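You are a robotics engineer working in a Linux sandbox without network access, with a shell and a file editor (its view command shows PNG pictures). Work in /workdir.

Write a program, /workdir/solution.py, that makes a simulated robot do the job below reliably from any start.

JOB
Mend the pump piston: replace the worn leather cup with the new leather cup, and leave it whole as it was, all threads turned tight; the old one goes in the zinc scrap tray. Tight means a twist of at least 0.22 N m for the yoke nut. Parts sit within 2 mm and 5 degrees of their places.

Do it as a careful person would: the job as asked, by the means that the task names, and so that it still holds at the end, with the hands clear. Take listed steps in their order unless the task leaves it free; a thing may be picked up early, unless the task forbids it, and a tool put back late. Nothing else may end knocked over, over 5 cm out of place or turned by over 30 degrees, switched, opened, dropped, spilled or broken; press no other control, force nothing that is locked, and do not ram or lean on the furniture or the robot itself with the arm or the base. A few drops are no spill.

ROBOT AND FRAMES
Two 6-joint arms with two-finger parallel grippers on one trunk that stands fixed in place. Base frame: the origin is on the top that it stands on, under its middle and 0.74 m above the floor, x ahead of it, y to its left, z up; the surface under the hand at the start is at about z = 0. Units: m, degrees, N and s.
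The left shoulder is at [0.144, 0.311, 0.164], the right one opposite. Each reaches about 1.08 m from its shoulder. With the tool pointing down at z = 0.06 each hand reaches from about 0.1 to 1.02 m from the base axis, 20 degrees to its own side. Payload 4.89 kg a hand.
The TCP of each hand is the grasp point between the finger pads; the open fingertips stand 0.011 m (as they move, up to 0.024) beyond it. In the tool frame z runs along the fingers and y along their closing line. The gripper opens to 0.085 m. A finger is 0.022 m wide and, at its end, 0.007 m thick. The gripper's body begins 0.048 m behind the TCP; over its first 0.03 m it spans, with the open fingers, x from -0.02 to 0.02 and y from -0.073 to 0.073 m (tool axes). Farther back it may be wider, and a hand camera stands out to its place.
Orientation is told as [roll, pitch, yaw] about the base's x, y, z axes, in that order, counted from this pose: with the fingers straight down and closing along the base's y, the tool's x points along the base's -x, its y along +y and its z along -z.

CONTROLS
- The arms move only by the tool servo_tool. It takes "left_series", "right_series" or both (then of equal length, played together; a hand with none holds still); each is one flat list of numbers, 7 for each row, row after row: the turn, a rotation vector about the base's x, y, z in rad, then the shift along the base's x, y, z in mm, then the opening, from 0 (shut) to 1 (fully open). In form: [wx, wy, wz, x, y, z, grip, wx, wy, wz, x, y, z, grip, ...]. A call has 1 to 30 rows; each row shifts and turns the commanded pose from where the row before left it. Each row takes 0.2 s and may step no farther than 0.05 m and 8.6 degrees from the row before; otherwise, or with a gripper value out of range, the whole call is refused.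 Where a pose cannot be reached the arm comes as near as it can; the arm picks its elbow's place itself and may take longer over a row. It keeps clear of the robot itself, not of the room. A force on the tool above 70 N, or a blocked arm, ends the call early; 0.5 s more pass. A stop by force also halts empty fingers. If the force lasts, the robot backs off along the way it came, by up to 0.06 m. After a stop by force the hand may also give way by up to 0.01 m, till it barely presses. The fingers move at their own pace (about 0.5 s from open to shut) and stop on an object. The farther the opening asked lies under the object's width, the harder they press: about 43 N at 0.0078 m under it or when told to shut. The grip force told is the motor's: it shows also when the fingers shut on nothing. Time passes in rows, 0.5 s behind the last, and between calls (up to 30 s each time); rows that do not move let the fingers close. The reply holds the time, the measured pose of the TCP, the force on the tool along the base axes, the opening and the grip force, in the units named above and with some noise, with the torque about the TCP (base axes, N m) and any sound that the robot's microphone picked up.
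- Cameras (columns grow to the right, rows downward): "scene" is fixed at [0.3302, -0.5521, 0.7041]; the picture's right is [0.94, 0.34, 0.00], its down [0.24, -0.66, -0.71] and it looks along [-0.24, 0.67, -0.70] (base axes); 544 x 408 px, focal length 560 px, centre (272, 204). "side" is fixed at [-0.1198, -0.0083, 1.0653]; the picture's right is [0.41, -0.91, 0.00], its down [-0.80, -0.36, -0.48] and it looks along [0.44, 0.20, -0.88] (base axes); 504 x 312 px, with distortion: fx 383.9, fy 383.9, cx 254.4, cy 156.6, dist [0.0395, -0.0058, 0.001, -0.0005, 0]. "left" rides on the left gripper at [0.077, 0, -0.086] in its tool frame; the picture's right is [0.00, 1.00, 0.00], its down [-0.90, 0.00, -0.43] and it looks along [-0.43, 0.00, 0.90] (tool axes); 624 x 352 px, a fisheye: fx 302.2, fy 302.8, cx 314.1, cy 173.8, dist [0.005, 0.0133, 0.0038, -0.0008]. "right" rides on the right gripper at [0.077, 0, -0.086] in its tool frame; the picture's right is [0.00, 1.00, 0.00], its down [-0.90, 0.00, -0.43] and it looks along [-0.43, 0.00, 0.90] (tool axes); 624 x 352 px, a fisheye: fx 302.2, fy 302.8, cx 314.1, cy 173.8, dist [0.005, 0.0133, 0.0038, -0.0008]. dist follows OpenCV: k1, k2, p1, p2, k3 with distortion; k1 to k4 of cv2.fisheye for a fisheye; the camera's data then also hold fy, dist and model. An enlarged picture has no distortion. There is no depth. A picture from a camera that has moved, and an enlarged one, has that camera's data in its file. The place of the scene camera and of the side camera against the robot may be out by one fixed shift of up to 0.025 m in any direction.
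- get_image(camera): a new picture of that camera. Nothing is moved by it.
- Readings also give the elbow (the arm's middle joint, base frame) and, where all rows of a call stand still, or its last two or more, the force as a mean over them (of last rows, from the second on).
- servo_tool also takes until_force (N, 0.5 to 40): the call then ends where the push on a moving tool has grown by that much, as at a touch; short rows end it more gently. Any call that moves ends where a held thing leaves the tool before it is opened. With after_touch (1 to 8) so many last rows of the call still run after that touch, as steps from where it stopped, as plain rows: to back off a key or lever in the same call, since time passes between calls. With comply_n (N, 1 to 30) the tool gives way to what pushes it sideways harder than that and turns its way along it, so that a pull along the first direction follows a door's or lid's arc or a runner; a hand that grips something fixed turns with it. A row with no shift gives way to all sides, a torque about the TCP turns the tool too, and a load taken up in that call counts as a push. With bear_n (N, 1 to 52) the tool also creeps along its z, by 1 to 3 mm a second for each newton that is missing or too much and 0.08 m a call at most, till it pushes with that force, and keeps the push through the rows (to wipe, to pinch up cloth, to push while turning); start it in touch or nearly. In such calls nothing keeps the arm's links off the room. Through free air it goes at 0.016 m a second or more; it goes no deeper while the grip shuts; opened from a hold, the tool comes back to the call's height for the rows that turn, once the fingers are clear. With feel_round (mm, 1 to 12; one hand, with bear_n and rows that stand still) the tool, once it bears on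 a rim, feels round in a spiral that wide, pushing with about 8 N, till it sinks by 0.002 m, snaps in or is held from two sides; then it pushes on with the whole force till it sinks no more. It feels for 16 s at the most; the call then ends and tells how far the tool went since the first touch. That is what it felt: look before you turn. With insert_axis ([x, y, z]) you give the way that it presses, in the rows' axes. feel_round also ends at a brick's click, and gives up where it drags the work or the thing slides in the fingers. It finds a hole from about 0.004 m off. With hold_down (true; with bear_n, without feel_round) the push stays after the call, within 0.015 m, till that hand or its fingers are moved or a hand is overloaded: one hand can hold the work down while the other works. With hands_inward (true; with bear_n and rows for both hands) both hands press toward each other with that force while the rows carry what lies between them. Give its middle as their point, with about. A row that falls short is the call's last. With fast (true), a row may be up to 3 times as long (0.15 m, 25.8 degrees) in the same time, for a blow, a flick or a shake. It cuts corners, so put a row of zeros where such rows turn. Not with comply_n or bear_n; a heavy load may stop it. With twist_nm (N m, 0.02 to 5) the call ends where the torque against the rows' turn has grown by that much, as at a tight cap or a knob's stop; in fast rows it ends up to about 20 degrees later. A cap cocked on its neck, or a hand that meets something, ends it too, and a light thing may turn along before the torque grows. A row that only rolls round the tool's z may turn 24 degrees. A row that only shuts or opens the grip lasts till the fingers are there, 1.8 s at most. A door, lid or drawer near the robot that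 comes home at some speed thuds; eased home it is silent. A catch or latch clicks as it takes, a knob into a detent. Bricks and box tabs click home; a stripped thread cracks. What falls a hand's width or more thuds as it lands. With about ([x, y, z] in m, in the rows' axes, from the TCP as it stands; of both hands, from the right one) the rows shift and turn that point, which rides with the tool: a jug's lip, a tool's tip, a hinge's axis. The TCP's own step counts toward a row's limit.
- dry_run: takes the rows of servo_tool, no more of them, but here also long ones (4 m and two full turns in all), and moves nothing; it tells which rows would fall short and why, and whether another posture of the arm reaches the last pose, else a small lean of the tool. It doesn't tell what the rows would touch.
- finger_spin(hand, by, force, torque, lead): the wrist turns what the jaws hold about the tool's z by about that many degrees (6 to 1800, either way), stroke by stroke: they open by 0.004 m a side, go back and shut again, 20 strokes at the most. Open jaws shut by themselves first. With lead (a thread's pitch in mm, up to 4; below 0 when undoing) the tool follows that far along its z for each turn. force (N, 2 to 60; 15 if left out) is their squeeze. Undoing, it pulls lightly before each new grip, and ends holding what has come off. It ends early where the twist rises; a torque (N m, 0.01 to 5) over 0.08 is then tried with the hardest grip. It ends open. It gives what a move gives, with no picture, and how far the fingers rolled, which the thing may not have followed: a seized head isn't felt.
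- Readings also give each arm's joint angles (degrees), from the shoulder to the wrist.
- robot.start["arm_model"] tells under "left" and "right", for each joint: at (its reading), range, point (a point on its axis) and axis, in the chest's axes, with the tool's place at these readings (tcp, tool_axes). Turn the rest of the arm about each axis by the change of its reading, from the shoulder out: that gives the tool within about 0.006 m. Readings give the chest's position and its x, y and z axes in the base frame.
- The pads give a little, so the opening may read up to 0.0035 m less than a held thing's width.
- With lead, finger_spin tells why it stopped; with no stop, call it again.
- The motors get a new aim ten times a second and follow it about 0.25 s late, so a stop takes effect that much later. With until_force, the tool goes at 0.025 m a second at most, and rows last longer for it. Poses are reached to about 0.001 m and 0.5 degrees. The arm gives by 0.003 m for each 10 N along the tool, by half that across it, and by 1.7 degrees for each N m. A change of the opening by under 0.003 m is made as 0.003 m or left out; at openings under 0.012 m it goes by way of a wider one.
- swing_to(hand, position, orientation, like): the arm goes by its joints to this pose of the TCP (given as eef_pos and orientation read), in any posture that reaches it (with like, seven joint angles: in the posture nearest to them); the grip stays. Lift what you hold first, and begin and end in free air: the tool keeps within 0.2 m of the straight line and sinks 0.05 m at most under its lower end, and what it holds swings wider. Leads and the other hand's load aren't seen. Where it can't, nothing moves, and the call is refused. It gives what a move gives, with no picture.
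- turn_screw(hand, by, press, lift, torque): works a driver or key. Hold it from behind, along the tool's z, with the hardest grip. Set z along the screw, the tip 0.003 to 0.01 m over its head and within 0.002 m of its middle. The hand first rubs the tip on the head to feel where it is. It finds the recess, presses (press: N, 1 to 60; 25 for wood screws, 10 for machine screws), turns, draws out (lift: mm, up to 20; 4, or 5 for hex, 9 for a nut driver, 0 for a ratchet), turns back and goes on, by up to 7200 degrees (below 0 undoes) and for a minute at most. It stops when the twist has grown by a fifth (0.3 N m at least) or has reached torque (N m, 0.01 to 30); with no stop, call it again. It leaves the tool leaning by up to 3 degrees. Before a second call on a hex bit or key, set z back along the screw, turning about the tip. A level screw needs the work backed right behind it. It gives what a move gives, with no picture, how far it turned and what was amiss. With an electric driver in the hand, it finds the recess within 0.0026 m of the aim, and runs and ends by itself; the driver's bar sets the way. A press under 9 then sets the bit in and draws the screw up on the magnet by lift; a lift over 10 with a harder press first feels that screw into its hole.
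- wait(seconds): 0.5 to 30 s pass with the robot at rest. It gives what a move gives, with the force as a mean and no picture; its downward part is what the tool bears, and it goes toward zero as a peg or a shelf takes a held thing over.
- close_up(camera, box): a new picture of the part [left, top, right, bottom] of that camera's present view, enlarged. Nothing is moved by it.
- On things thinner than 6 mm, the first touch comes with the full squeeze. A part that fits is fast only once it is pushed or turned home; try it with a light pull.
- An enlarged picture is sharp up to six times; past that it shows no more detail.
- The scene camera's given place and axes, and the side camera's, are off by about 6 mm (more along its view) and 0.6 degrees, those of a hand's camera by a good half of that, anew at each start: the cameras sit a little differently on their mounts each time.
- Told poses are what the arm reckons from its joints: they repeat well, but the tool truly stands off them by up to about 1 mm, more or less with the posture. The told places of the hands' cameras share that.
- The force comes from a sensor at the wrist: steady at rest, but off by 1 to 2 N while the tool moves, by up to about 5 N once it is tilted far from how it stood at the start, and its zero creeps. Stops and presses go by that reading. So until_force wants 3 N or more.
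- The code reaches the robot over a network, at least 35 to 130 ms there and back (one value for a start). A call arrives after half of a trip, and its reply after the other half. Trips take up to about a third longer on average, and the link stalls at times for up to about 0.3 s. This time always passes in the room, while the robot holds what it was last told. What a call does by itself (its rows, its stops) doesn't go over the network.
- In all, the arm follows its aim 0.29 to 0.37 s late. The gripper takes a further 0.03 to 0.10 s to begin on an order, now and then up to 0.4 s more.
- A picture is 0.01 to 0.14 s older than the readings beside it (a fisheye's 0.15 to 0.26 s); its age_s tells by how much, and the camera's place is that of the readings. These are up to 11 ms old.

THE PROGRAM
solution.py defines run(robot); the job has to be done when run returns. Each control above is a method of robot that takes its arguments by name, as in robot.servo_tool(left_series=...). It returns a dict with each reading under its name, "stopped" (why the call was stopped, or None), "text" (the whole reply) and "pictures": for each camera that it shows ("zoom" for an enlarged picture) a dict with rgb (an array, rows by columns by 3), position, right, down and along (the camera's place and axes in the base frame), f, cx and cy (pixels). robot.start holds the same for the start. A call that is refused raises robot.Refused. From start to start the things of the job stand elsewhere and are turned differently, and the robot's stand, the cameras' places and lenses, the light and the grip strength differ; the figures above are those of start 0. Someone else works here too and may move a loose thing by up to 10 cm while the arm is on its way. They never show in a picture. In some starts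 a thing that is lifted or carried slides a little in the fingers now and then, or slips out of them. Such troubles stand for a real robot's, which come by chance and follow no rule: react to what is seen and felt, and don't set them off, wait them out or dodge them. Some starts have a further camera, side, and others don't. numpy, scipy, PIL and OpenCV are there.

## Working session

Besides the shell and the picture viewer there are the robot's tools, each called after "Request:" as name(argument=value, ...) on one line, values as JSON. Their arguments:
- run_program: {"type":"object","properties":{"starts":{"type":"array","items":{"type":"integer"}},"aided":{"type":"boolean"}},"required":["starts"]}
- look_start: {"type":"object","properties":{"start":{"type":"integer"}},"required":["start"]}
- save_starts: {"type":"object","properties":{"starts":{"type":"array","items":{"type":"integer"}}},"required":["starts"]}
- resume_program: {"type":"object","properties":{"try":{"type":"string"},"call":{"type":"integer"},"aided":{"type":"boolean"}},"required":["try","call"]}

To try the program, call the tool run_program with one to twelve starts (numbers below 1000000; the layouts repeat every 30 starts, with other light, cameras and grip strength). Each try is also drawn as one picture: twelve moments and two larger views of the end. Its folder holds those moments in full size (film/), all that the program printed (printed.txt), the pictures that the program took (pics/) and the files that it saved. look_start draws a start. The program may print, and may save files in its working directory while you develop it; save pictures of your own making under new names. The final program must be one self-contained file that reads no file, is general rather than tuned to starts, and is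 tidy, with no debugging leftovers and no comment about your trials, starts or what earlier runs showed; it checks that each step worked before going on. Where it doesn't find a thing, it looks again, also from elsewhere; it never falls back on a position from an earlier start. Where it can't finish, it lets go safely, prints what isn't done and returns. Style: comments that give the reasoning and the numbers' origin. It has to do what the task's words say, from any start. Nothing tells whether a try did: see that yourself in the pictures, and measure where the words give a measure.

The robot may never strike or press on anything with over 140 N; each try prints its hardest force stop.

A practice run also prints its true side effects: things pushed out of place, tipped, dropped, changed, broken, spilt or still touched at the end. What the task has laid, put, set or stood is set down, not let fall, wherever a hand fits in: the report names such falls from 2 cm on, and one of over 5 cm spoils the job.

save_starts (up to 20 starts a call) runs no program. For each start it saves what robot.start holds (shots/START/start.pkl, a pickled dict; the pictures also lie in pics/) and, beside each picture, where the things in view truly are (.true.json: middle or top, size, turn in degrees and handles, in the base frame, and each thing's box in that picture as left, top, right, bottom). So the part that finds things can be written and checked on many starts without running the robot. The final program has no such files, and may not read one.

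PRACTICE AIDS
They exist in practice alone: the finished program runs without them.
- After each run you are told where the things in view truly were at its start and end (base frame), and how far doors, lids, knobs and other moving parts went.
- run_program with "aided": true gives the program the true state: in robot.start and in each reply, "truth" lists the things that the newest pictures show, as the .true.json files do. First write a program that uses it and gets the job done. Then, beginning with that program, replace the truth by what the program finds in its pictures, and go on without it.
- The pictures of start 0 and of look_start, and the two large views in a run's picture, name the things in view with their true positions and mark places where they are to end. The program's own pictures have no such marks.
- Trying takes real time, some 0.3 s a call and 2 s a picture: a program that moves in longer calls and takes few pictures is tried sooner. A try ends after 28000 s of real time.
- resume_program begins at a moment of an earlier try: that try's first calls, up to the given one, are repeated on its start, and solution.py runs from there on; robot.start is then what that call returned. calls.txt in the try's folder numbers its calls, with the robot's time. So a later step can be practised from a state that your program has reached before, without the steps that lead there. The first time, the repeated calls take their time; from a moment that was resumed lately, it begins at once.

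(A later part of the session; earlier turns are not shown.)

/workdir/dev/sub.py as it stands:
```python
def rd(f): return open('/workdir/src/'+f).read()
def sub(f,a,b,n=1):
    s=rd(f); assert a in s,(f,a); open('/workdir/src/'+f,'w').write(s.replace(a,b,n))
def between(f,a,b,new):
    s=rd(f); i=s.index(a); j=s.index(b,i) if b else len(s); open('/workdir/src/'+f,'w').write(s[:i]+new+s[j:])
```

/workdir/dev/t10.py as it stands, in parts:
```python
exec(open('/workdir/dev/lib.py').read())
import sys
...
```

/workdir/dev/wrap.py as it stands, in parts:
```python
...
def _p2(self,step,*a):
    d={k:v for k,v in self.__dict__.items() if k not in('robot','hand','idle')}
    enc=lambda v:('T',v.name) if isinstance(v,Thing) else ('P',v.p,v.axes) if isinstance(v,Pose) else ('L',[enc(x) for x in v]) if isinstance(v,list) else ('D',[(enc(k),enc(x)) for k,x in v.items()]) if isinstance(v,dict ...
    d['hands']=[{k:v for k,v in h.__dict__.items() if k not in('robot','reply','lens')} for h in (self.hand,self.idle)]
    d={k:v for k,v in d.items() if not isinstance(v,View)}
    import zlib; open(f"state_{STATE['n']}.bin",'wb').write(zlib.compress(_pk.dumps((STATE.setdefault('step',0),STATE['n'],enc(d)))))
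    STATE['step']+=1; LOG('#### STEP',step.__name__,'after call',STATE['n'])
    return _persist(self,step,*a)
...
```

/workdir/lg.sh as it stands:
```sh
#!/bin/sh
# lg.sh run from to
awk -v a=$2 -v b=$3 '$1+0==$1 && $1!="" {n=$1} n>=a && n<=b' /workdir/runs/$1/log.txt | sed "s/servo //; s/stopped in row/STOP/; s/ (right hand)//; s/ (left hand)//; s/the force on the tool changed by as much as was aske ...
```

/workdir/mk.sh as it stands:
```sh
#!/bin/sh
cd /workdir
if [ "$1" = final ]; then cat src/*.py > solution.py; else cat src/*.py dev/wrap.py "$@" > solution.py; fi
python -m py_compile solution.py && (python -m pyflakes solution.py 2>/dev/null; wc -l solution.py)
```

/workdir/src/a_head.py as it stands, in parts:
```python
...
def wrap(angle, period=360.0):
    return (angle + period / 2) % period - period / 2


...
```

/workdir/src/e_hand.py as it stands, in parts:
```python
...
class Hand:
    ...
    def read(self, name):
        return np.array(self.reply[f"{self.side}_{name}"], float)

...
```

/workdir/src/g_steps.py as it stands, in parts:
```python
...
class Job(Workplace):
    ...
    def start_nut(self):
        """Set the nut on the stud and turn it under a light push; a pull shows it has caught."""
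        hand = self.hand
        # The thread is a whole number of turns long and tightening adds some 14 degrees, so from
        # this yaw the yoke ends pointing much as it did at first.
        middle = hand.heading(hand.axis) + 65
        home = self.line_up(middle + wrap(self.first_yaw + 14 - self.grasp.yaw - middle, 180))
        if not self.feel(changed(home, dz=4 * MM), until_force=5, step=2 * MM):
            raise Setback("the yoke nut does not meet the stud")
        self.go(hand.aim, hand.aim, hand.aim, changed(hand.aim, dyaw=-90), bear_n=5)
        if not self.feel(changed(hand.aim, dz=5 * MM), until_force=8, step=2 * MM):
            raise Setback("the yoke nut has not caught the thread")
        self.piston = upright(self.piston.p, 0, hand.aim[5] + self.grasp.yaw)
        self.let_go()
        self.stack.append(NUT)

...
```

Request:
run_program(starts=[17,12,8,30,7,18,43,44], aided=true)

```text
start 17: the program crashed; ended at 104 s after 45 calls; force stops 0; side effects: none; picture: runs/023_start17/film.png
truly, at the start (base frame, m): new leather cup middle [0.276, 0.16, 0.009], turned -96.0 degrees; spreader ring middle [0.2, 0.0, 0.076], turned -90.0 degrees; yoke nut middle [0.2, 0.0, 0.11], turned -90.0 degrees; worn leather cup middle [0.2, 0.0, 0.067], turned -90.0 degrees; scrap top [0.2, -0.25, 0.004], turned -90.0 degrees; leaflet middle [0.517, -0.029, 0.133], turned -91.0 degrees; tool box lid middle [0.519, 0.45, 0.167], turned to -0.0 degrees (shut 0.0, open 105.0); oil can middle [0.42, -0.36, 0.093], turned -75.0 degrees; wooden mallet middle [0.59, -0.45, 0.03], turned -86.0 degrees; wood varnish tin middle [0.36, -0.57, 0.059], turned -90.0 degrees; tool box middle [0.52, 0.45, 0.062], turned -92.0 degrees
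truly, at the end (base frame, m): new leather cup middle [0.276, 0.16, 0.009], turned -96.0 degrees; spreader ring middle [0.2, 0.0, 0.076], turned -90.0 degrees; yoke nut middle [0.2, 0.0, 0.11], turned -90.0 degrees; worn leather cup middle [0.2, 0.0, 0.067], turned -90.0 degrees; scrap top [0.2, -0.25, 0.004], turned -90.0 degrees; zinc scrap tray middle [0.2, -0.25, 0.011], turned -90.0 degrees; leaflet middle [0.517, -0.029, 0.133], turned -91.0 degrees
truly, parts that move: tool box lid turns from 0 (shut) to 105 (open) degrees: -0 at the start, -0 to -0 on the way, -0 at the end
cpu 46 robot 104.0
Traceback (most recent call last):
  File "solution.py", line 1563, in run
    try: _run(Spy(robot))
         ~~~~^^^^^^^^^^^^
  File "solution.py", line 1504, in run
    job.persist(*steps[0][1:])
    ~~~~~~~~~~~^^^^^^^^^^^^^^^
  File "solution.py", line 1572, in _p2
    import zlib; open(f"state_{STATE['n']}.bin",'wb').write(zlib.compress(_pk.dumps((STATE.setdefault('step',0),STATE['n'],enc(d)))))
                                                                          ~~~~~~~~~^^^^^^^^^^^^^^^^^^^^^^^^^^^^^^^^^^^^^^^^^^^^^^^^
_pickle.PicklingError: Can't pickle <class '<run_path>.Overhead'>: import of module '<run_path>' failed

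start 12: the program crashed; ended at 107 s after 45 calls; force stops 0; side effects: none; picture: runs/023_start12/film.png
truly, at the start (base frame, m): new leather cup middle [0.068, 0.13, 0.009], turned 60.0 degrees; spreader ring middle [0.2, 0.0, 0.076], turned -90.0 degrees; yoke nut middle [0.2, 0.0, 0.11], turned -90.0 degrees; worn leather cup middle [0.2, 0.0, 0.067], turned -90.0 degrees; scrap top [0.2, -0.25, 0.004], turned -90.0 degrees; leaflet middle [0.419, -0.019, 0.133], turned -97.0 degrees; tool box lid middle [0.519, 0.45, 0.167], turned to -0.0 degrees (shut 0.0, open 105.0); oil can middle [0.42, -0.36, 0.093], turned -75.0 degrees; tool box middle [0.52, 0.45, 0.062], turned -92.0 degrees
truly, at the end (base frame, m): new leather cup middle [0.068, 0.13, 0.009], turned 60.0 degrees; spreader ring middle [0.2, 0.0, 0.076], turned -90.0 degrees; yoke nut middle [0.2, 0.0, 0.11], turned -90.0 degrees; worn leather cup middle [0.2, 0.0, 0.067], turned -90.0 degrees; scrap top [0.2, -0.25, 0.004], turned -90.0 degrees; leaflet middle [0.419, -0.019, 0.133], turned -97.0 degrees; zinc scrap tray middle [0.2, -0.25, 0.011], turned -90.0 degrees
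truly, parts that move: tool box lid turns from 0 (shut) to 105 (open) degrees: -0 at the start, -0 to -0 on the way, -0 at the end
cpu 48 robot 107.4
Traceback (most recent call last):
  File "solution.py", line 1563, in run
    try: _run(Spy(robot))
         ~~~~^^^^^^^^^^^^
  File "solution.py", line 1504, in run
    job.persist(*steps[0][1:])
    ~~~~~~~~~~~^^^^^^^^^^^^^^^
  File "solution.py", line 1572, in _p2
    import zlib; open(f"state_{STATE['n']}.bin",'wb').write(zlib.compress(_pk.dumps((STATE.setdefault('step',0),STATE['n'],enc(d)))))
                                                                          ~~~~~~~~~^^^^^^^^^^^^^^^^^^^^^^^^^^^^^^^^^^^^^^^^^^^^^^^^
_pickle.PicklingError: Can't pickle <class '<run_path>.Overhead'>: import of module '<run_path>' failed

start 8: the program crashed; ended at 109 s after 45 calls; force stops 0; side effects: none; picture: runs/023_start8/film.png
truly, at the start (base frame, m): new leather cup middle [0.243, 0.08, 0.009], turned 77.0 degrees; spreader ring middle [0.2, -0.05, 0.076], turned -90.0 degrees; yoke nut middle [0.2, -0.05, 0.11], turned -90.0 degrees; worn leather cup middle [0.2, -0.05, 0.067], turned -90.0 degrees; scrap top [0.2, -0.3, 0.004], turned -90.0 degrees; leaflet middle [0.414, -0.051, 0.133], turned -90.0 degrees; oil can middle [0.42, -0.41, 0.093], turned -75.0 degrees; wooden mallet middle [0.59, -0.5, 0.03], turned -86.0 degrees; wood varnish tin middle [0.36, -0.62, 0.059], turned -90.0 degrees; tool box lid middle [0.519, 0.4, 0.167], turned to -0.0 degrees (shut 0.0, open 105.0)
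truly, at the end (base frame, m): new leather cup middle [0.243, 0.08, 0.009], turned 77.0 degrees; spreader ring middle [0.2, -0.05, 0.076], turned -90.0 degrees; yoke nut middle [0.2, -0.05, 0.11], turned -90.0 degrees; worn leather cup middle [0.2, -0.05, 0.067], turned -90.0 degrees; scrap top [0.2, -0.3, 0.004], turned -90.0 degrees; leaflet middle [0.414, -0.051, 0.133], turned -90.0 degrees; zinc scrap tray middle [0.2, -0.3, 0.011], turned -90.0 degrees
truly, parts that move: tool box lid turns from 0 (shut) to 105 (open) degrees: -0 at the start, -0 to -0 on the way, -0 at the end
cpu 47 robot 109.2
Traceback (most recent call last):
  File "solution.py", line 1563, in run
    try: _run(Spy(robot))
         ~~~~^^^^^^^^^^^^
  File "solution.py", line 1504, in run
    job.persist(*steps[0][1:])
    ~~~~~~~~~~~^^^^^^^^^^^^^^^
  File "solution.py", line 1572, in _p2
    import zlib; open(f"state_{STATE['n']}.bin",'wb').write(zlib.compress(_pk.dumps((STATE.setdefault('step',0),STATE['n'],enc(d)))))
                                                                          ~~~~~~~~~^^^^^^^^^^^^^^^^^^^^^^^^^^^^^^^^^^^^^^^^^^^^^^^^
_pickle.PicklingError: Can't pickle <class '<run_path>.Overhead'>: import of module '<run_path>' failed

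start 30: the program crashed; ended at 96 s after 42 calls; force stops 0; side effects: none; picture: runs/023_start30/film.png
truly, at the start (base frame, m): new leather cup middle [0.08, 0.118, 0.009], turned 179.0 degrees; spreader ring middle [0.2, 0.15, 0.076], turned -90.0 degrees; yoke nut middle [0.2, 0.15, 0.11], turned -90.0 degrees; worn leather cup middle [0.2, 0.15, 0.067], turned -90.0 degrees; scrap top [0.2, -0.1, 0.004], turned -90.0 degrees; tool box lid middle [0.519, 0.6, 0.167], turned to -0.0 degrees (shut 0.0, open 105.0); leaflet middle [0.41, 0.151, 0.133], turned -90.0 degrees; pipe wrench middle [0.33, 0.62, 0.015], turned -84.0 degrees; tool box middle [0.52, 0.6, 0.062], turned -92.0 degrees; oil can middle [0.42, -0.21, 0.093], turned -75.0 degrees
truly, at the end (base frame, m): new leather cup middle [0.08, 0.118, 0.009], turned 179.0 degrees; spreader ring middle [0.2, 0.15, 0.076], turned -90.0 degrees; yoke nut middle [0.2, 0.15, 0.11], turned -90.0 degrees; worn leather cup middle [0.2, 0.15, 0.067], turned -90.0 degrees; scrap top [0.2, -0.1, 0.004], turned -90.0 degrees; leaflet middle [0.41, 0.151, 0.133], turned -90.0 degrees; zinc scrap tray middle [0.2, -0.1, 0.011], turned -90.0 degrees
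truly, parts that move: tool box lid turns from 0 (shut) to 105 (open) degrees: -0 at the start, -0 to -0 on the way, -0 at the end
cpu 47 robot 96.2
Traceback (most recent call last):
  File "solution.py", line 1563, in run
    try: _run(Spy(robot))
         ~~~~^^^^^^^^^^^^
  File "solution.py", line 1504, in run
    job.persist(*steps[0][1:])
    ~~~~~~~~~~~^^^^^^^^^^^^^^^
  File "solution.py", line 1572, in _p2
    import zlib; open(f"state_{STATE['n']}.bin",'wb').write(zlib.compress(_pk.dumps((STATE.setdefault('step',0),STATE['n'],enc(d)))))
                                                                          ~~~~~~~~~^^^^^^^^^^^^^^^^^^^^^^^^^^^^^^^^^^^^^^^^^^^^^^^^
_pickle.PicklingError: Can't pickle <class '<run_path>.Overhead'>: import of module '<run_path>' failed

start 7: the program crashed; ended at 97 s after 42 calls; force stops 0; side effects: none; picture: runs/023_start7/film.png
truly, at the start (base frame, m): new leather cup middle [0.197, 0.35, 0.009], turned -146.0 degrees; spreader ring middle [0.2, 0.1, 0.076], turned -90.0 degrees; yoke nut middle [0.2, 0.1, 0.11], turned -90.0 degrees; worn leather cup middle [0.2, 0.1, 0.067], turned -90.0 degrees; scrap top [0.2, -0.15, 0.004], turned -90.0 degrees; tool box lid middle [0.519, 0.55, 0.167], turned to -0.0 degrees (shut 0.0, open 105.0); leaflet middle [0.487, 0.086, 0.133], turned -82.0 degrees; tool box middle [0.52, 0.55, 0.062], turned -92.0 degrees; pipe wrench middle [0.33, 0.57, 0.015], turned -84.0 degrees; oil can middle [0.42, -0.26, 0.093], turned -75.0 degrees
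truly, at the end (base frame, m): new leather cup middle [0.197, 0.35, 0.009], turned -146.0 degrees; spreader ring middle [0.2, 0.1, 0.076], turned -90.0 degrees; yoke nut middle [0.2, 0.1, 0.11], turned -90.0 degrees; worn leather cup middle [0.2, 0.1, 0.067], turned -90.0 degrees; scrap top [0.2, -0.15, 0.004], turned -90.0 degrees; leaflet middle [0.487, 0.086, 0.133], turned -82.0 degrees; zinc scrap tray middle [0.2, -0.15, 0.011], turned -90.0 degrees
truly, parts that move: tool box lid turns from 0 (shut) to 105 (open) degrees: -0 at the start, -0 to -0 on the way, -0 at the end
cpu 47 robot 96.5
Traceback (most recent call last):
  File "solution.py", line 1563, in run
    try: _run(Spy(robot))
         ~~~~^^^^^^^^^^^^
  File "solution.py", line 1504, in run
    job.persist(*steps[0][1:])
    ~~~~~~~~~~~^^^^^^^^^^^^^^^
  File "solution.py", line 1572, in _p2
    import zlib; open(f"state_{STATE['n']}.bin",'wb').write(zlib.compress(_pk.dumps((STATE.setdefault('step',0),STATE['n'],enc(d)))))
                                                                          ~~~~~~~~~^^^^^^^^^^^^^^^^^^^^^^^^^^^^^^^^^^^^^^^^^^^^^^^^
_pickle.PicklingError: Can't pickle <class '<run_path>.Overhead'>: import of module '<run_path>' failed

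start 18: the program crashed; ended at 110 s after 45 calls; force stops 0; side effects: none; picture: runs/023_start18/film.png
truly, at the start (base frame, m): new leather cup middle [0.093, 0.05, 0.009], turned 86.0 degrees; spreader ring middle [0.2, -0.05, 0.076], turned -90.0 degrees; yoke nut middle [0.2, -0.05, 0.11], turned -90.0 degrees; worn leather cup middle [0.2, -0.05, 0.067], turned -90.0 degrees; scrap top [0.2, -0.3, 0.004], turned -90.0 degrees; leaflet middle [0.452, -0.054, 0.133], turned -106.0 degrees; oil can middle [0.42, -0.41, 0.093], turned -75.0 degrees; wood varnish tin middle [0.36, -0.62, 0.059], turned -90.0 degrees; wooden mallet middle [0.59, -0.5, 0.03], turned -86.0 degrees
truly, at the end (base frame, m): new leather cup middle [0.093, 0.05, 0.009], turned 86.0 degrees; spreader ring middle [0.2, -0.05, 0.076], turned -90.0 degrees; yoke nut middle [0.2, -0.05, 0.11], turned -90.0 degrees; worn leather cup middle [0.2, -0.05, 0.067], turned -90.0 degrees; scrap top [0.2, -0.3, 0.004], turned -90.0 degrees; leaflet middle [0.452, -0.054, 0.133], turned -106.0 degrees; zinc scrap tray middle [0.2, -0.3, 0.011], turned -90.0 degrees
truly, parts that move: tool box lid turns from 0 (shut) to 105 (open) degrees: -0 at the start, -0 to -0 on the way, -0 at the end
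cpu 47 robot 109.7
Traceback (most recent call last):
  File "solution.py", line 1563, in run
    try: _run(Spy(robot))
         ~~~~^^^^^^^^^^^^
  File "solution.py", line 1504, in run
    job.persist(*steps[0][1:])
    ~~~~~~~~~~~^^^^^^^^^^^^^^^
  File "solution.py", line 1572, in _p2
    import zlib; open(f"state_{STATE['n']}.bin",'wb').write(zlib.compress(_pk.dumps((STATE.setdefault('step',0),STATE['n'],enc(d)))))
                                                                          ~~~~~~~~~^^^^^^^^^^^^^^^^^^^^^^^^^^^^^^^^^^^^^^^^^^^^^^^^
_pickle.PicklingError: Can't pickle <class '<run_path>.Overhead'>: import of module '<run_path>' failed

start 43: the program crashed; ended at 97 s after 42 calls; force stops 0; side effects: none; picture: runs/023_start43/film.png
truly, at the start (base frame, m): new leather cup middle [0.321, 0.194, 0.009], turned -160.0 degrees; spreader ring middle [0.3, 0.05, 0.076], turned -90.0 degrees; yoke nut middle [0.3, 0.05, 0.11], turned -90.0 degrees; worn leather cup middle [0.3, 0.05, 0.067], turned -90.0 degrees; scrap top [0.3, -0.2, 0.004], turned -90.0 degrees; tool box lid middle [0.619, 0.5, 0.167], turned to -0.0 degrees (shut 0.0, open 105.0); oil can middle [0.52, -0.31, 0.093], turned -75.0 degrees; tool box middle [0.62, 0.5, 0.062], turned -92.0 degrees; leaflet middle [0.534, 0.045, 0.133], turned -90.0 degrees; wooden mallet middle [0.69, -0.4, 0.03], turned -86.0 degrees; pipe wrench middle [0.43, 0.52, 0.015], turned -84.0 degrees; wood varnish tin middle [0.46, -0.52, 0.059], turned -90.0 degrees; zinc scrap tray middle [0.3, -0.2, 0.011], turned -90.0 degrees
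truly, at the end (base frame, m): new leather cup middle [0.321, 0.194, 0.009], turned -160.0 degrees; spreader ring middle [0.3, 0.05, 0.076], turned -90.0 degrees; yoke nut middle [0.3, 0.05, 0.11], turned -90.0 degrees; worn leather cup middle [0.3, 0.05, 0.067], turned -90.0 degrees; scrap top [0.3, -0.2, 0.004], turned -90.0 degrees; leaflet middle [0.534, 0.045, 0.133], turned -90.0 degrees; zinc scrap tray middle [0.3, -0.2, 0.011], turned -90.0 degrees
truly, parts that move: tool box lid turns from 0 (shut) to 105 (open) degrees: -0 at the start, -0 to -0 on the way, -0 at the end
cpu 46 robot 96.6
Traceback (most recent call last):
  File "solution.py", line 1563, in run
    try: _run(Spy(robot))
         ~~~~^^^^^^^^^^^^
  File "solution.py", line 1504, in run
    job.persist(*steps[0][1:])
    ~~~~~~~~~~~^^^^^^^^^^^^^^^
  File "solution.py", line 1572, in _p2
    import zlib; open(f"state_{STATE['n']}.bin",'wb').write(zlib.compress(_pk.dumps((STATE.setdefault('step',0),STATE['n'],enc(d)))))
                                                                          ~~~~~~~~~^^^^^^^^^^^^^^^^^^^^^^^^^^^^^^^^^^^^^^^^^^^^^^^^
_pickle.PicklingError: Can't pickle <class '<run_path>.Overhead'>: import of module '<run_path>' failed

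start 44: the program crashed; ended at 98 s after 42 calls; force stops 0; side effects: none; picture: runs/023_start44/film.png
truly, at the start (base frame, m): new leather cup middle [0.147, 0.228, 0.009], turned -57.0 degrees; spreader ring middle [0.3, 0.15, 0.076], turned -90.0 degrees; yoke nut middle [0.3, 0.15, 0.11], turned -90.0 degrees; worn leather cup middle [0.3, 0.15, 0.067], turned -90.0 degrees; scrap top [0.3, -0.1, 0.004], turned -90.0 degrees; tool box lid middle [0.619, 0.6, 0.167], turned to -0.0 degrees (shut 0.0, open 105.0); tool box middle [0.62, 0.6, 0.062], turned -92.0 degrees; leaflet middle [0.609, 0.152, 0.133], turned -95.0 degrees; pipe wrench middle [0.43, 0.62, 0.015], turned -84.0 degrees; oil can middle [0.52, -0.21, 0.093], turned -75.0 degrees; zinc scrap tray middle [0.3, -0.1, 0.011], turned -90.0 degrees
truly, at the end (base frame, m): new leather cup middle [0.147, 0.228, 0.009], turned -57.0 degrees; spreader ring middle [0.3, 0.15, 0.076], turned -90.0 degrees; yoke nut middle [0.3, 0.15, 0.11], turned -90.0 degrees; worn leather cup middle [0.3, 0.15, 0.067], turned -90.0 degrees; scrap top [0.3, -0.1, 0.004], turned -90.0 degrees; zinc scrap tray middle [0.3, -0.1, 0.011], turned -90.0 degrees; leaflet middle [0.609, 0.152, 0.133], turned -95.0 degrees
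truly, parts that move: tool box lid turns from 0 (shut) to 105 (open) degrees: -0 at the start, -0 to -0 on the way, -0 at the end
cpu 46 robot 97.5
Traceback (most recent call last):
  File "solution.py", line 1563, in run
    try: _run(Spy(robot))
         ~~~~^^^^^^^^^^^^
  File "solution.py", line 1504, in run
    job.persist(*steps[0][1:])
    ~~~~~~~~~~~^^^^^^^^^^^^^^^
  File "solution.py", line 1572, in _p2
    import zlib; open(f"state_{STATE['n']}.bin",'wb').write(zlib.compress(_pk.dumps((STATE.setdefault('step',0),STATE['n'],enc(d)))))
                                                                          ~~~~~~~~~^^^^^^^^^^^^^^^^^^^^^^^^^^^^^^^^^^^^^^^^^^^^^^^^
_pickle.PicklingError: Can't pickle <class '<run_path>.Overhead'>: import of module '<run_path>' failed
```

```bash
cd /workdir && cat dev/resume.py; cat dev/lib.py
```

```text
import sys,base64
# usage: resume.py run call > snippet
b=base64.b64encode(open(f'/workdir/runs/{sys.argv[1]}/state_{sys.argv[2]}.bin','rb').read()).decode()
print(f'''
import base64,zlib
_STEP,_N,_D=_pk.loads(zlib.decompress(base64.b64decode("{b}")))
_T={{t.name:t for t in (WORN,NEW,RING,NUT,TRAY)}}
_dec=lambda v:_T[v[1]] if v[0]=='T' else Pose(v[1],v[2]) if v[0]=='P' else [_dec(x) for x in v[1]] if v[0]=='L' else {{_dec(k):_dec(x) for k,x in v[1]}} if v[0]=='D' else v[1]
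_init=Job.__init__
def _i2(self,robot):
    _init(self,robot); d=_dec(_D); hs=d.pop('hands'); self.__dict__.update(d); STATE['n']=_N
    if hs[0]['side']=='left': self.hand,self.idle=self.idle,self.hand
    self.hand.__dict__.update(hs[0]); self.idle.__dict__.update(hs[1])
Job.__init__=_i2
def _p3(self,step,*a):
    if STATE.setdefault('step',0)<_STEP: STATE['step']+=1; return
    return _p2(self,step,*a)
Job.persist=_p3
_si=Spy.__init__
def _s2(s,r):
    _si(s,r); s.start=dict(r.start); s.start['pictures']={{c:r.get_image(camera=c)['pictures'][c] for c in('left','right')}}
    s.start.setdefault('arm_model',{{'left':{{'point':[[0.06,0.42,0]]}},'right':{{'point':[[0.06,-0.42,0]]}}}})
Spy.__init__=_s2
_N+=2
''')
import glob,pickle,json,time,os
for _f in sorted(glob.glob('/workdir/src/*.py')): exec(compile(open(_f).read(),_f,'exec'))
EYE=Pose(np.zeros(3),np.eye(3))
np.set_printoptions(suppress=True,linewidth=160)
def LP(f): return pickle.load(open('/workdir/runs/'+f+'.pkl','rb'))
def draw(view,shape,pose,im=None,col=(0,255,0)):
    if im is None: im=view.rgb.astype(np.uint8)[:,:,::-1].copy()
    px,n=view.outline(pose,*shape.edges(pose,view.camera.p,400))
    for u in px: cv2.circle(im,tuple(np.rint(u*8).astype(int).tolist()),8,col,-1,cv2.LINE_AA,3)
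    return im
def sheet(name,ims,cols,w=400):
    ims=[cv2.resize(i,(w,int(i.shape[0]*w/i.shape[1])),interpolation=cv2.INTER_AREA) for i in ims]; h=max(i.shape[0] for i in ims)
    W=np.zeros((h*((len(ims)+cols-1)//cols),w*cols,3),np.uint8)
    for k,i in enumerate(ims): W[k//cols*h:k//cols*h+i.shape[0],k%cols*w:k%cols*w+w]=i
    cv2.imwrite('/workdir/pics/'+name+'.png',W)
def fm(m): return (m.p*1000).round(2).tolist(),np.degrees(Rotation.from_matrix(m.axes).as_rotvec()).round(2).tolist()
def PIC(run,n):
    f=sorted([f for f in glob.glob(f'/workdir/runs/{run}/pics/*.json') if '/000_' not in f],key=lambda f:int(os.path.basename(f).split('_')[0]))[n]; p=json.load(open(f)); p['rgb']=cv2.imread(f[:-4]+'png')[:,:,::-1]; return p
def MNT(t,r): return Pose(np.array(t)*MM,turn(*r))
def PS(t,r=(0,0,0)): return Pose(np.array(t,float)*MM,turn(*r))
import re,ast
def HANDS(run):
    """hand pose at each picture, from the log"""
    out=[];last={}
    for l in open(f'/workdir/runs/{run}/log.txt'):
        m=re.match(r'\d+ (?:servo|finge) (\w) .*-> (\[.*?\]) (\[.*?\]) F .* T \S+ (\S+)',l)
        if m: last[m[1]]=(PS(ast.literal_eval(m[2]),ast.literal_eval(m[3])),float(m[4])*MM)
        m=re.match(r'\d+ P\d+ \S+ (\w)',l)
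        if m: out.append(last.get(m[1]))
    return out
import zlib
_T={t.name:t for t in (WORN,NEW,RING,NUT,TRAY)}
_dec=lambda v:_T[v[1]] if v[0]=='T' else Pose(v[1],v[2]) if v[0]=='P' else [_dec(x) for x in v[1]] if v[0]=='L' else {_dec(k):_dec(x) for k,x in v[1]} if v[0]=='D' else v[1]
def STATES(run):
    fs=sorted(glob.glob(f'/workdir/runs/{run}/state_*.bin'),key=lambda f:int(f.split('_')[-1][:-4]))
    return [_dec(pickle.loads(zlib.decompress(open(f,'rb').read()))[2]) for f in fs]
```

```bash
cd /workdir && python - <<'EOF'
s=open('dev/wrap.py').read()
s=s.replace("enc=lambda v:('T',v.name)","enc=lambda v:('O',cv2.imencode('.jpg',v.rgb.astype(np.uint8),[1,93])[1].tobytes(),v.bench) if isinstance(v,View) else ('T',v.name)")
open('dev/wrap.py','w').write(s)
for f in ('dev/resume.py','dev/lib.py'):
    s=open(f).read()
    s=s.replace("_dec=lambda v:","import types\n_dec=lambda v:types.SimpleNamespace(rgb=cv2.imdecode(np.frombuffer(v[1],np.uint8),1).astype(np.float32),bench=v[2]) if v[0]=='O' else ")
    open(f,'w').write(s)
s=open('dev/wrap.py').read()
s=s.replace("if isinstance(v,View) else ('T'","if hasattr(v,'bench') else ('T'")
open('dev/wrap.py','w').write(s)
EOF
./mk.sh
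```

```text
1575 solution.py
```

Request:
run_program(starts=[17,43], aided=true)

```text
start 17: the program ran to its end; ended at 554 s after 288 calls; force stops 0; side effects: none; picture: runs/024_start17/film.png
truly, at the start (base frame, m): new leather cup middle [0.276, 0.16, 0.009], turned -96.0 degrees; spreader ring middle [0.2, 0.0, 0.076], turned -90.0 degrees; yoke nut middle [0.2, 0.0, 0.11], turned -90.0 degrees; worn leather cup middle [0.2, 0.0, 0.067], turned -90.0 degrees; scrap top [0.2, -0.25, 0.004], turned -90.0 degrees; leaflet middle [0.517, -0.029, 0.133], turned -91.0 degrees; tool box lid middle [0.519, 0.45, 0.167], turned to -0.0 degrees (shut 0.0, open 105.0); oil can middle [0.42, -0.36, 0.093], turned -75.0 degrees; wooden mallet middle [0.59, -0.45, 0.03], turned -86.0 degrees; wood varnish tin middle [0.36, -0.57, 0.059], turned -90.0 degrees; tool box middle [0.52, 0.45, 0.062], turned -92.0 degrees
truly, at the end (base frame, m): new leather cup middle [0.2, -0.001, 0.067], turned -94.0 degrees; spreader ring middle [0.2, 0.0, 0.076], turned -91.0 degrees; yoke nut middle [0.2, 0.0, 0.11], turned -82.0 degrees; worn leather cup middle [0.2, -0.251, 0.013], turned -91.0 degrees; scrap top [0.2, -0.25, 0.004], turned -90.0 degrees; leaflet middle [0.517, -0.029, 0.133], turned -91.0 degrees
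truly, parts that move: tool box lid turns from 0 (shut) to 105 (open) degrees: -0 at the start, -0 to -0 on the way, -0 at the end
[188 t=336.1] Setback: the yoke nut has left the fingers.
[286 t=551.6] Done: new cup fitted, ring and nut back on and tight, worn cup in the tray.
cpu 109 robot 554.5

start 43: the program ran to its end; ended at 498 s after 261 calls; force stops 0; side effects: none; picture: runs/024_start43/film.png
truly, at the start (base frame, m): new leather cup middle [0.321, 0.194, 0.009], turned -160.0 degrees; spreader ring middle [0.3, 0.05, 0.076], turned -90.0 degrees; yoke nut middle [0.3, 0.05, 0.11], turned -90.0 degrees; worn leather cup middle [0.3, 0.05, 0.067], turned -90.0 degrees; scrap top [0.3, -0.2, 0.004], turned -90.0 degrees; tool box lid middle [0.619, 0.5, 0.167], turned to -0.0 degrees (shut 0.0, open 105.0); oil can middle [0.52, -0.31, 0.093], turned -75.0 degrees; tool box middle [0.62, 0.5, 0.062], turned -92.0 degrees; leaflet middle [0.534, 0.045, 0.133], turned -90.0 degrees; wooden mallet middle [0.69, -0.4, 0.03], turned -86.0 degrees; pipe wrench middle [0.43, 0.52, 0.015], turned -84.0 degrees; wood varnish tin middle [0.46, -0.52, 0.059], turned -90.0 degrees; zinc scrap tray middle [0.3, -0.2, 0.011], turned -90.0 degrees
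truly, at the end (base frame, m): new leather cup middle [0.299, 0.05, 0.067], turned -160.0 degrees; spreader ring middle [0.3, 0.05, 0.076], turned -88.0 degrees; yoke nut middle [0.3, 0.05, 0.11], turned 99.0 degrees; worn leather cup middle [0.301, -0.199, 0.013], turned -87.0 degrees; scrap top [0.3, -0.2, 0.004], turned -90.0 degrees; leaflet middle [0.534, 0.045, 0.133], turned -90.0 degrees
truly, parts that move: tool box lid turns from 0 (shut) to 105 (open) degrees: -0 at the start, -0 to -0 on the way, -0 at the end
[259 t=495.2] Done: new cup fitted, ring and nut back on and tight, worn cup in the tray.
cpu 88 robot 498.2
```

```bash
cd /workdir && grep -n "## start_nut" runs/024_start17/log.txt; ./lg.sh 024_start17 222 290 200 | grep -v "dry \|has_colour" | cut -c1-230
```

```text
304:## start_nut
352:## start_nut
222 l t=401.8 1 [0.0,0.0,0.0] g24  -> [200.2,-0.0,125.4] [0.0,0.1,-76.2] F [0.4,-0.6,1.1] T 0.0 36.0 36.0
223 l t=403.1 3 [0.1,-0.1,-0.3] g24 {'fast': True,'twist_nm': 0.15} -> [200.4,-0.0,125.1] [0.0,0.1,-144.9] F [-0.1,-0.1,3.4] T 0.03 36.0 36.1
224 l t=404.1 1 [0.0,0.0,0.0] g47  -> [200.3,0.1,124.7] [0.0,0.1,-145.0] F [-0.4,-0.7,0.3] T 0.01 47.2 0.1
225 l t=406.4 8 [0.0,0.0,-0.1] g47 {'fast': True} -> [200.4,0.2,124.6] [0.1,0.1,35.3] F [0.7,-0.5,0.3] T 0.0 47.2 0.0
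226 l t=407.5 1 [0.0,0.0,0.0] g24  -> [200.5,0.0,124.8] [0.1,0.1,35.3] F [0.5,-1.0,1.0] T 0.0 36.0 36.1
227 l t=409.8 8 [-0.0,-0.1,-0.8] g24 {'fast': True,'twist_nm': 0.15} -> [200.1,-0.1,124.1] [0.2,0.1,-144.8] F [-0.6,0.1,0.4] T 0.03 36.0 35.4
228 l t=410.9 1 [0.0,0.0,0.0] g47  -> [200.1,-0.1,124.1] [0.2,0.1,-144.8] F [-0.4,0.0,0.6] T 0.0 47.2 0.1
229 l t=413.3 8 [0.0,-0.0,-0.2] g47 {'fast': True} -> [200.0,-0.2,123.7] [0.1,-0.1,35.2] F [-0.3,0.0,0.5] T 0.0 47.2 0.0
230 l t=414.4 1 [0.0,0.0,0.0] g24  -> [200.0,-0.3,123.8] [0.2,-0.1,35.2] F [-0.6,-0.6,0.6] T 0.0 36.0 35.5
231 l t=416.7 8 [0.1,0.0,-0.8] g24 {'fast': True,'twist_nm': 0.15} -> [200.3,0.1,123.1] [0.2,-0.1,-144.7] F [-0.2,-0.2,0.2] T 0.02 36.0 35.7
232 l t=417.8 1 [0.0,0.0,0.0] g47  -> [200.3,0.1,123.0] [0.2,-0.1,-144.8] F [-0.3,0.0,0.1] T -0.01 47.2 0.1
233 l t=420.1 8 [-0.0,-0.1,-0.1] g47 {'fast': True} -> [200.2,0.1,122.8] [0.2,-0.1,35.2] F [0.4,-0.6,0.8] T -0.02 47.2 0.1
234 l t=421.1 1 [0.0,0.0,0.0] g24  -> [200.3,0.0,123.0] [0.2,-0.1,34.8] F [0.4,-0.2,0.9] T -0.03 36.0 34.9
235 l t=423.8 8 [0.0,-0.1,-0.8] g24 {'fast': True,'twist_nm': 0.15} -> [199.9,0.1,122.4] [0.1,-0.2,-145.1] F [-0.7,-0.1,-0.4] T 0.04 36.0 35.8
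236 l t=424.9 1 [0.0,0.0,0.0] g47  -> [200.0,0.1,122.3] [0.1,-0.2,-145.1] F [-0.5,-0.3,-0.6] T -0.01 47.2 0.1
237 l t=427.2 8 [0.1,-0.1,-0.1] g47 {'fast': True} -> [199.9,-0.0,122.1] [-0.1,0.0,35.1] F [-1.0,-0.7,0.3] T -0.01 47.2 0.1
238 l t=428.3 1 [0.0,0.0,0.0] g24  -> [199.9,0.1,122.2] [-0.1,0.0,35.2] F [-1.0,-0.4,0.9] T -0.01 36.0 35.9
239 l t=431.0 8 [0.1,-0.0,-0.8] g24 {'fast': True,'twist_nm': 0.15} -> [200.1,-0.2,121.3] [0.0,0.0,-145.0] F [0.2,-0.2,0.3] T 0.03 36.0 35.4
240 l t=432.1 1 [0.0,0.0,0.0] g47  -> [200.2,-0.2,121.3] [0.0,0.0,-145.0] F [0.3,0.0,0.4] T 0.0 47.2 0.1
241 l t=434.3 8 [0.0,0.0,0.0] g47 {'fast': True} -> [200.2,-0.3,121.1] [0.0,-0.1,34.9] F [-0.6,-0.1,0.1] T -0.01 47.2 0.1
242 l t=435.4 1 [0.0,0.0,0.0] g24  -> [200.1,-0.2,121.2] [0.1,-0.1,34.9] F [-0.9,0.3,0.1] T -0.01 36.0 35.5
243 l t=437.7 8 [0.0,0.0,-0.7] g24 {'fast': True,'twist_nm': 0.15} -> [200.0,-0.2,120.4] [0.1,0.1,-144.9] F [-0.5,-0.2,0.3] T 0.05 36.0 36.2
244 l t=438.8 1 [0.0,0.0,0.0] g47  -> [200.0,-0.2,120.3] [0.1,0.1,-144.9] F [-0.6,-0.6,0.1] T 0.01 47.2 0.0
245 l t=441.1 8 [0.1,0.0,0.1] g47 {'fast': True} -> [200.0,-0.3,120.2] [-0.1,-0.1,35.0] F [-0.6,-0.5,0.4] T 0.01 47.2 0.0
246 l t=442.2 1 [0.0,0.0,0.0] g24  -> [200.0,-0.2,120.3] [0.0,-0.1,35.0] F [-1.0,0.0,0.1] T 0.01 36.0 36.3
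247 l t=444.5 8 [0.1,0.0,-0.7] g24 {'fast': True,'twist_nm': 0.15} -> [200.4,0.2,119.5] [0.0,-0.1,-144.8] F [0.0,-0.4,0.3] T 0.02 36.0 35.9
248 l t=445.5 1 [0.0,0.0,0.0] g47  -> [200.4,0.2,119.5] [0.0,-0.1,-144.9] F [-0.3,-0.4,0.3] T -0.01 47.2 0.1
249 l t=447.9 8 [-0.0,-0.1,0.2] g47 {'fast': True} -> [200.4,0.1,119.4] [0.1,-0.1,35.1] F [0.0,-0.7,0.2] T 0.02 47.2 0.0
250 l t=449.0 1 [0.0,0.0,0.0] g24  -> [200.3,0.1,119.4] [0.1,-0.1,35.1] F [-0.6,-0.6,0.1] T 0.01 36.0 36.3
251 l t=451.3 8 [-0.0,-0.1,-0.8] g24 {'fast': True,'twist_nm': 0.15} -> [200.0,-0.0,118.6] [0.1,0.0,-144.9] F [-0.4,-0.6,0.6] T 0.04 36.0 35.7
252 l t=452.4 1 [0.0,0.0,0.0] g47  -> [200.0,-0.0,118.6] [0.1,0.0,-144.9] F [0.3,-0.4,0.6] T 0.01 47.2 0.1
253 l t=454.7 8 [0.1,-0.0,0.2] g47 {'fast': True} -> [200.1,-0.1,118.4] [-0.1,0.0,35.2] F [-0.7,-0.4,0.2] T 0.0 47.2 0.1
254 l t=456.2 1 [0.0,0.0,0.0] g24  -> [200.0,-0.0,118.4] [-0.1,0.0,35.3] F [-0.2,-0.3,-0.3] T 0.02 36.0 36.0
255 l t=458.4 8 [0.0,-0.0,-0.8] g24 {'fast': True,'twist_nm': 0.15} -> [200.3,0.2,117.8] [0.0,-0.1,-144.7] F [-0.4,-0.8,0.2] T 0.02 36.0 36.2
256 l t=459.5 1 [0.0,0.0,0.0] g47  -> [200.3,0.2,117.8] [0.0,-0.1,-144.7] F [-0.9,-0.4,0.4] T 0.0 47.2 0.0
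257 l t=461.8 8 [-0.0,-0.1,0.3] g47 {'fast': True} -> [200.3,0.1,118.3] [0.1,-0.1,34.9] F [-0.2,-0.3,-0.1] T 0.01 47.2 0.1
258 l t=462.9 1 [0.0,0.0,0.0] g24  -> [200.3,-0.0,118.4] [0.1,-0.1,34.9] F [-0.1,0.1,0.3] T 0.0 36.0 35.8
259 l t=465.2 8 [-0.0,-0.1,-0.7] g24 {'fast': True,'twist_nm': 0.15} -> [200.0,-0.0,117.3] [0.1,0.0,-144.8] F [0.0,-1.0,0.1] T 0.04 36.0 35.4
260 l t=466.3 1 [0.0,0.0,0.0] g47  -> [200.0,0.1,117.3] [0.1,0.0,-144.8] F [-0.2,0.1,0.0] T 0.01 47.2 0.0
261 l t=468.6 8 [0.1,-0.0,0.1] g47 {'fast': True} -> [199.9,0.2,116.9] [-0.1,0.1,35.2] F [-0.8,-0.2,0.0] T 0.01 47.2 0.1
262 l t=469.6 1 [0.0,0.0,0.0] g24  -> [200.0,0.1,117.1] [-0.2,0.1,35.2] F [0.0,-1.2,0.7] T -0.02 36.0 35.7
263 l t=475.8 23 [0.1,-0.1,-0.8] g24 {'fast': False,'twist_nm': 0.15} -> [200.5,0.1,116.5] [0.0,0.0,-145.0] F [1.3,-1.7,-2.3] T 0.01 36.0 35.9
264 l t=478.7 1 [0.0,0.0,0.0] g47  -> [200.3,0.1,115.5] [0.0,0.0,-145.0] F [-0.5,-0.5,0.6] T 0.01 47.2 0.1
265 l t=480.9 8 [-0.1,-0.1,0.2] g47 {'fast': True} -> [200.2,-0.3,117.3] [0.1,0.0,34.9] F [-0.6,-0.8,0.0] T 0.0 47.2 0.1
266 l t=482.0 1 [0.0,0.0,0.0] g24  -> [200.2,-0.2,117.3] [0.1,0.0,35.0] F [-1.9,1.8,2.6] T 0.03 36.0 35.7
267 l t=487.9 23 [0.0,0.0,-0.7] g24 {'fast': False,'twist_nm': 0.15} -> [200.0,-0.3,116.4] [0.0,-0.1,-145.0] F [0.3,-0.6,0.0] T 0.01 36.0 35.8
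268 l t=489.0 1 [0.0,0.0,0.0] g47  -> [199.9,-0.1,117.6] [0.0,-0.1,-145.0] F [0.3,-0.4,-0.5] T 0.0 47.2 0.1
269 l t=491.2 8 [0.1,0.0,-0.2] g47 {'fast': True} -> [199.8,-0.1,117.4] [0.1,-0.1,35.2] F [-0.2,-0.9,-0.2] T 0.0 47.2 0.0
270 l t=492.3 1 [0.0,0.0,0.0] g24  -> [199.8,-0.1,117.5] [0.1,-0.1,35.3] F [0.3,-1.1,-0.3] T 0.01 36.0 35.3
271 l t=493.6 23 [0.1,-0.0,-0.8] g24 {'fast': False,'twist_nm': 0.15} -> [199.5,-0.1,117.4] [0.1,-0.1,17.6] F [0.2,-0.7,0.2] T -0.36 36.0 35.4 STOP 4: the torque grew by the amount asked; the commande
272 l t=494.7 1 [0.0,0.0,0.0] g49  -> [199.6,-0.1,117.4] [0.1,-0.1,18.3] F [0.0,-0.4,-0.2] T -0.01 49.6 0.0
## on_piston yoke nut
273 P49  left [198,129,421,352]
      TRUE yoke nut [0.2,0.0,0.11] -71.0 0 [0.09,0.13]
    best_fit 0.93 [200.2,-0.0,90.1] [-0.1,0.8,-161.5] tilt 1 n18
274 finge l t=509.8 1 [0,0,0] g0 {'by': 60,'force': 60,'torque': 0.5,'lead': 1.5} -> [199.9,0.1,117.3] [-0.1,-0.2,0.6] F [-0.1,-0.4,0.0] T 0.01 54.0 0.2 fingers rolled: 8.0 strokes: 2 stopped: the twi
## on_piston yoke nut
275 P50  left [197,129,421,352]
      TRUE yoke nut [0.2,0.0,0.11] -80.0 0 [0.09,0.13]
    best_fit 0.83 [200.3,-0.2,89.7] [0.2,0.5,-170.7] tilt 1 n18
276 finge l t=523.6 1 [0,0,0] g0 {'by': 60,'force': 60,'torque': 0.5,'lead': 1.5} -> [200.0,0.1,117.2] [-0.1,-0.2,-1.8] F [-0.5,-0.2,0.0] T 0.01 54.0 0.0 fingers rolled: 0.0 strokes: 2 stopped: the tw
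## on_piston yoke nut
277 P51  left [197,128,421,352]
      TRUE yoke nut [0.2,0.0,0.11] -82.0 0 [0.09,0.13]
    best_fit 0.82 [200.2,-0.2,89.7] [0.2,0.5,-172.3] tilt 1 n18
278 l t=525.6 3 [0.0,0.0,47.8] g54  -> [200.0,0.0,165.0] [-0.1,-0.2,-1.8] F [-0.1,-0.2,-0.3] T -0.01 54.0 0.1
#### STEP g after call 278
## check_tray
## find scrap tray
280 l t=529.1 14 [100.0,49.9,215.0] g85  -> [300.4,50.3,379.8] [-0.2,19.9,0.0] F [-0.3,0.0,0.3] T -0.01 85.3 0.1
281 P52 get_image left 
282 P53  left [94,65,195,166]
    best_fit 0.80 [200.9,-250.4,-3.1] [0.0,0.0,-0.3] tilt 0 n36
## find worn cup
284 l t=551.6 3 [-0.1,-0.1,0.0] g85  -> [300.4,50.4,379.8] [-0.2,19.9,0.0] F [-0.4,0.2,0.2] T 0.0 85.3 0.0
285 P54 get_image left 
286 P55  left [102,75,182,155]
    best_fit 0.87 [199.2,-248.0,6.5] [0.0,0.0,0.0] tilt 0 n1
## scrap_worn_cup
## track_down worn cup
PRINT Done: new cup fitted,ring and nut back on and tight,worn cup in the tray.
## back_off
287 l t=553.6 1 [0.0,0.0,0.0] g85 u25 -> [300.4,50.4,379.8] [-0.2,19.9,0.0] F [0.1,0.3,0.1] T 0.0 85.3 0.0
288 l t=554.5 1 [0.0,0.0,0.0] g85  -> [300.4,50.4,379.8] [-0.2,19.9,0.0] F [-0.2,0.2,0.4] T -0.02 85.3 0.1
```

```bash
cd /workdir && for r in runs/020_* runs/024_*; do echo $r $(grep "TRUE yoke" $r/log.txt | tail -4 | awk '{print $7}' | tr '\n' ' '); done; cat > /tmp/e.py <<'EOF'
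import sys; sys.path.insert(0,'/workdir/dev')
from sub import *
sub('g_steps.py','adds some 14 degrees','adds some 7 degrees')
sub('g_steps.py','self.first_yaw + 14','self.first_yaw + 7')
EOF
python /tmp/e.py && ./mk.sh
```

```text
runs/020_start14 -77.0 -84.0 -120.0 -120.0
runs/020_start15 -161.0 -68.0 -81.0 -82.0
runs/020_start16 -90.0 -152.0
runs/020_start17 -90.0 51.0
runs/020_start19 16.0 105.0 100.0 97.0
runs/020_start30 -90.0 11.0
runs/020_start37 -90.0 -179.0
runs/020_start43 9.0 109.0 97.0 94.0
runs/024_start17 -166.0 -71.0 -80.0 -82.0
runs/024_start43 14.0 116.0 100.0 99.0
1575 solution.py
```

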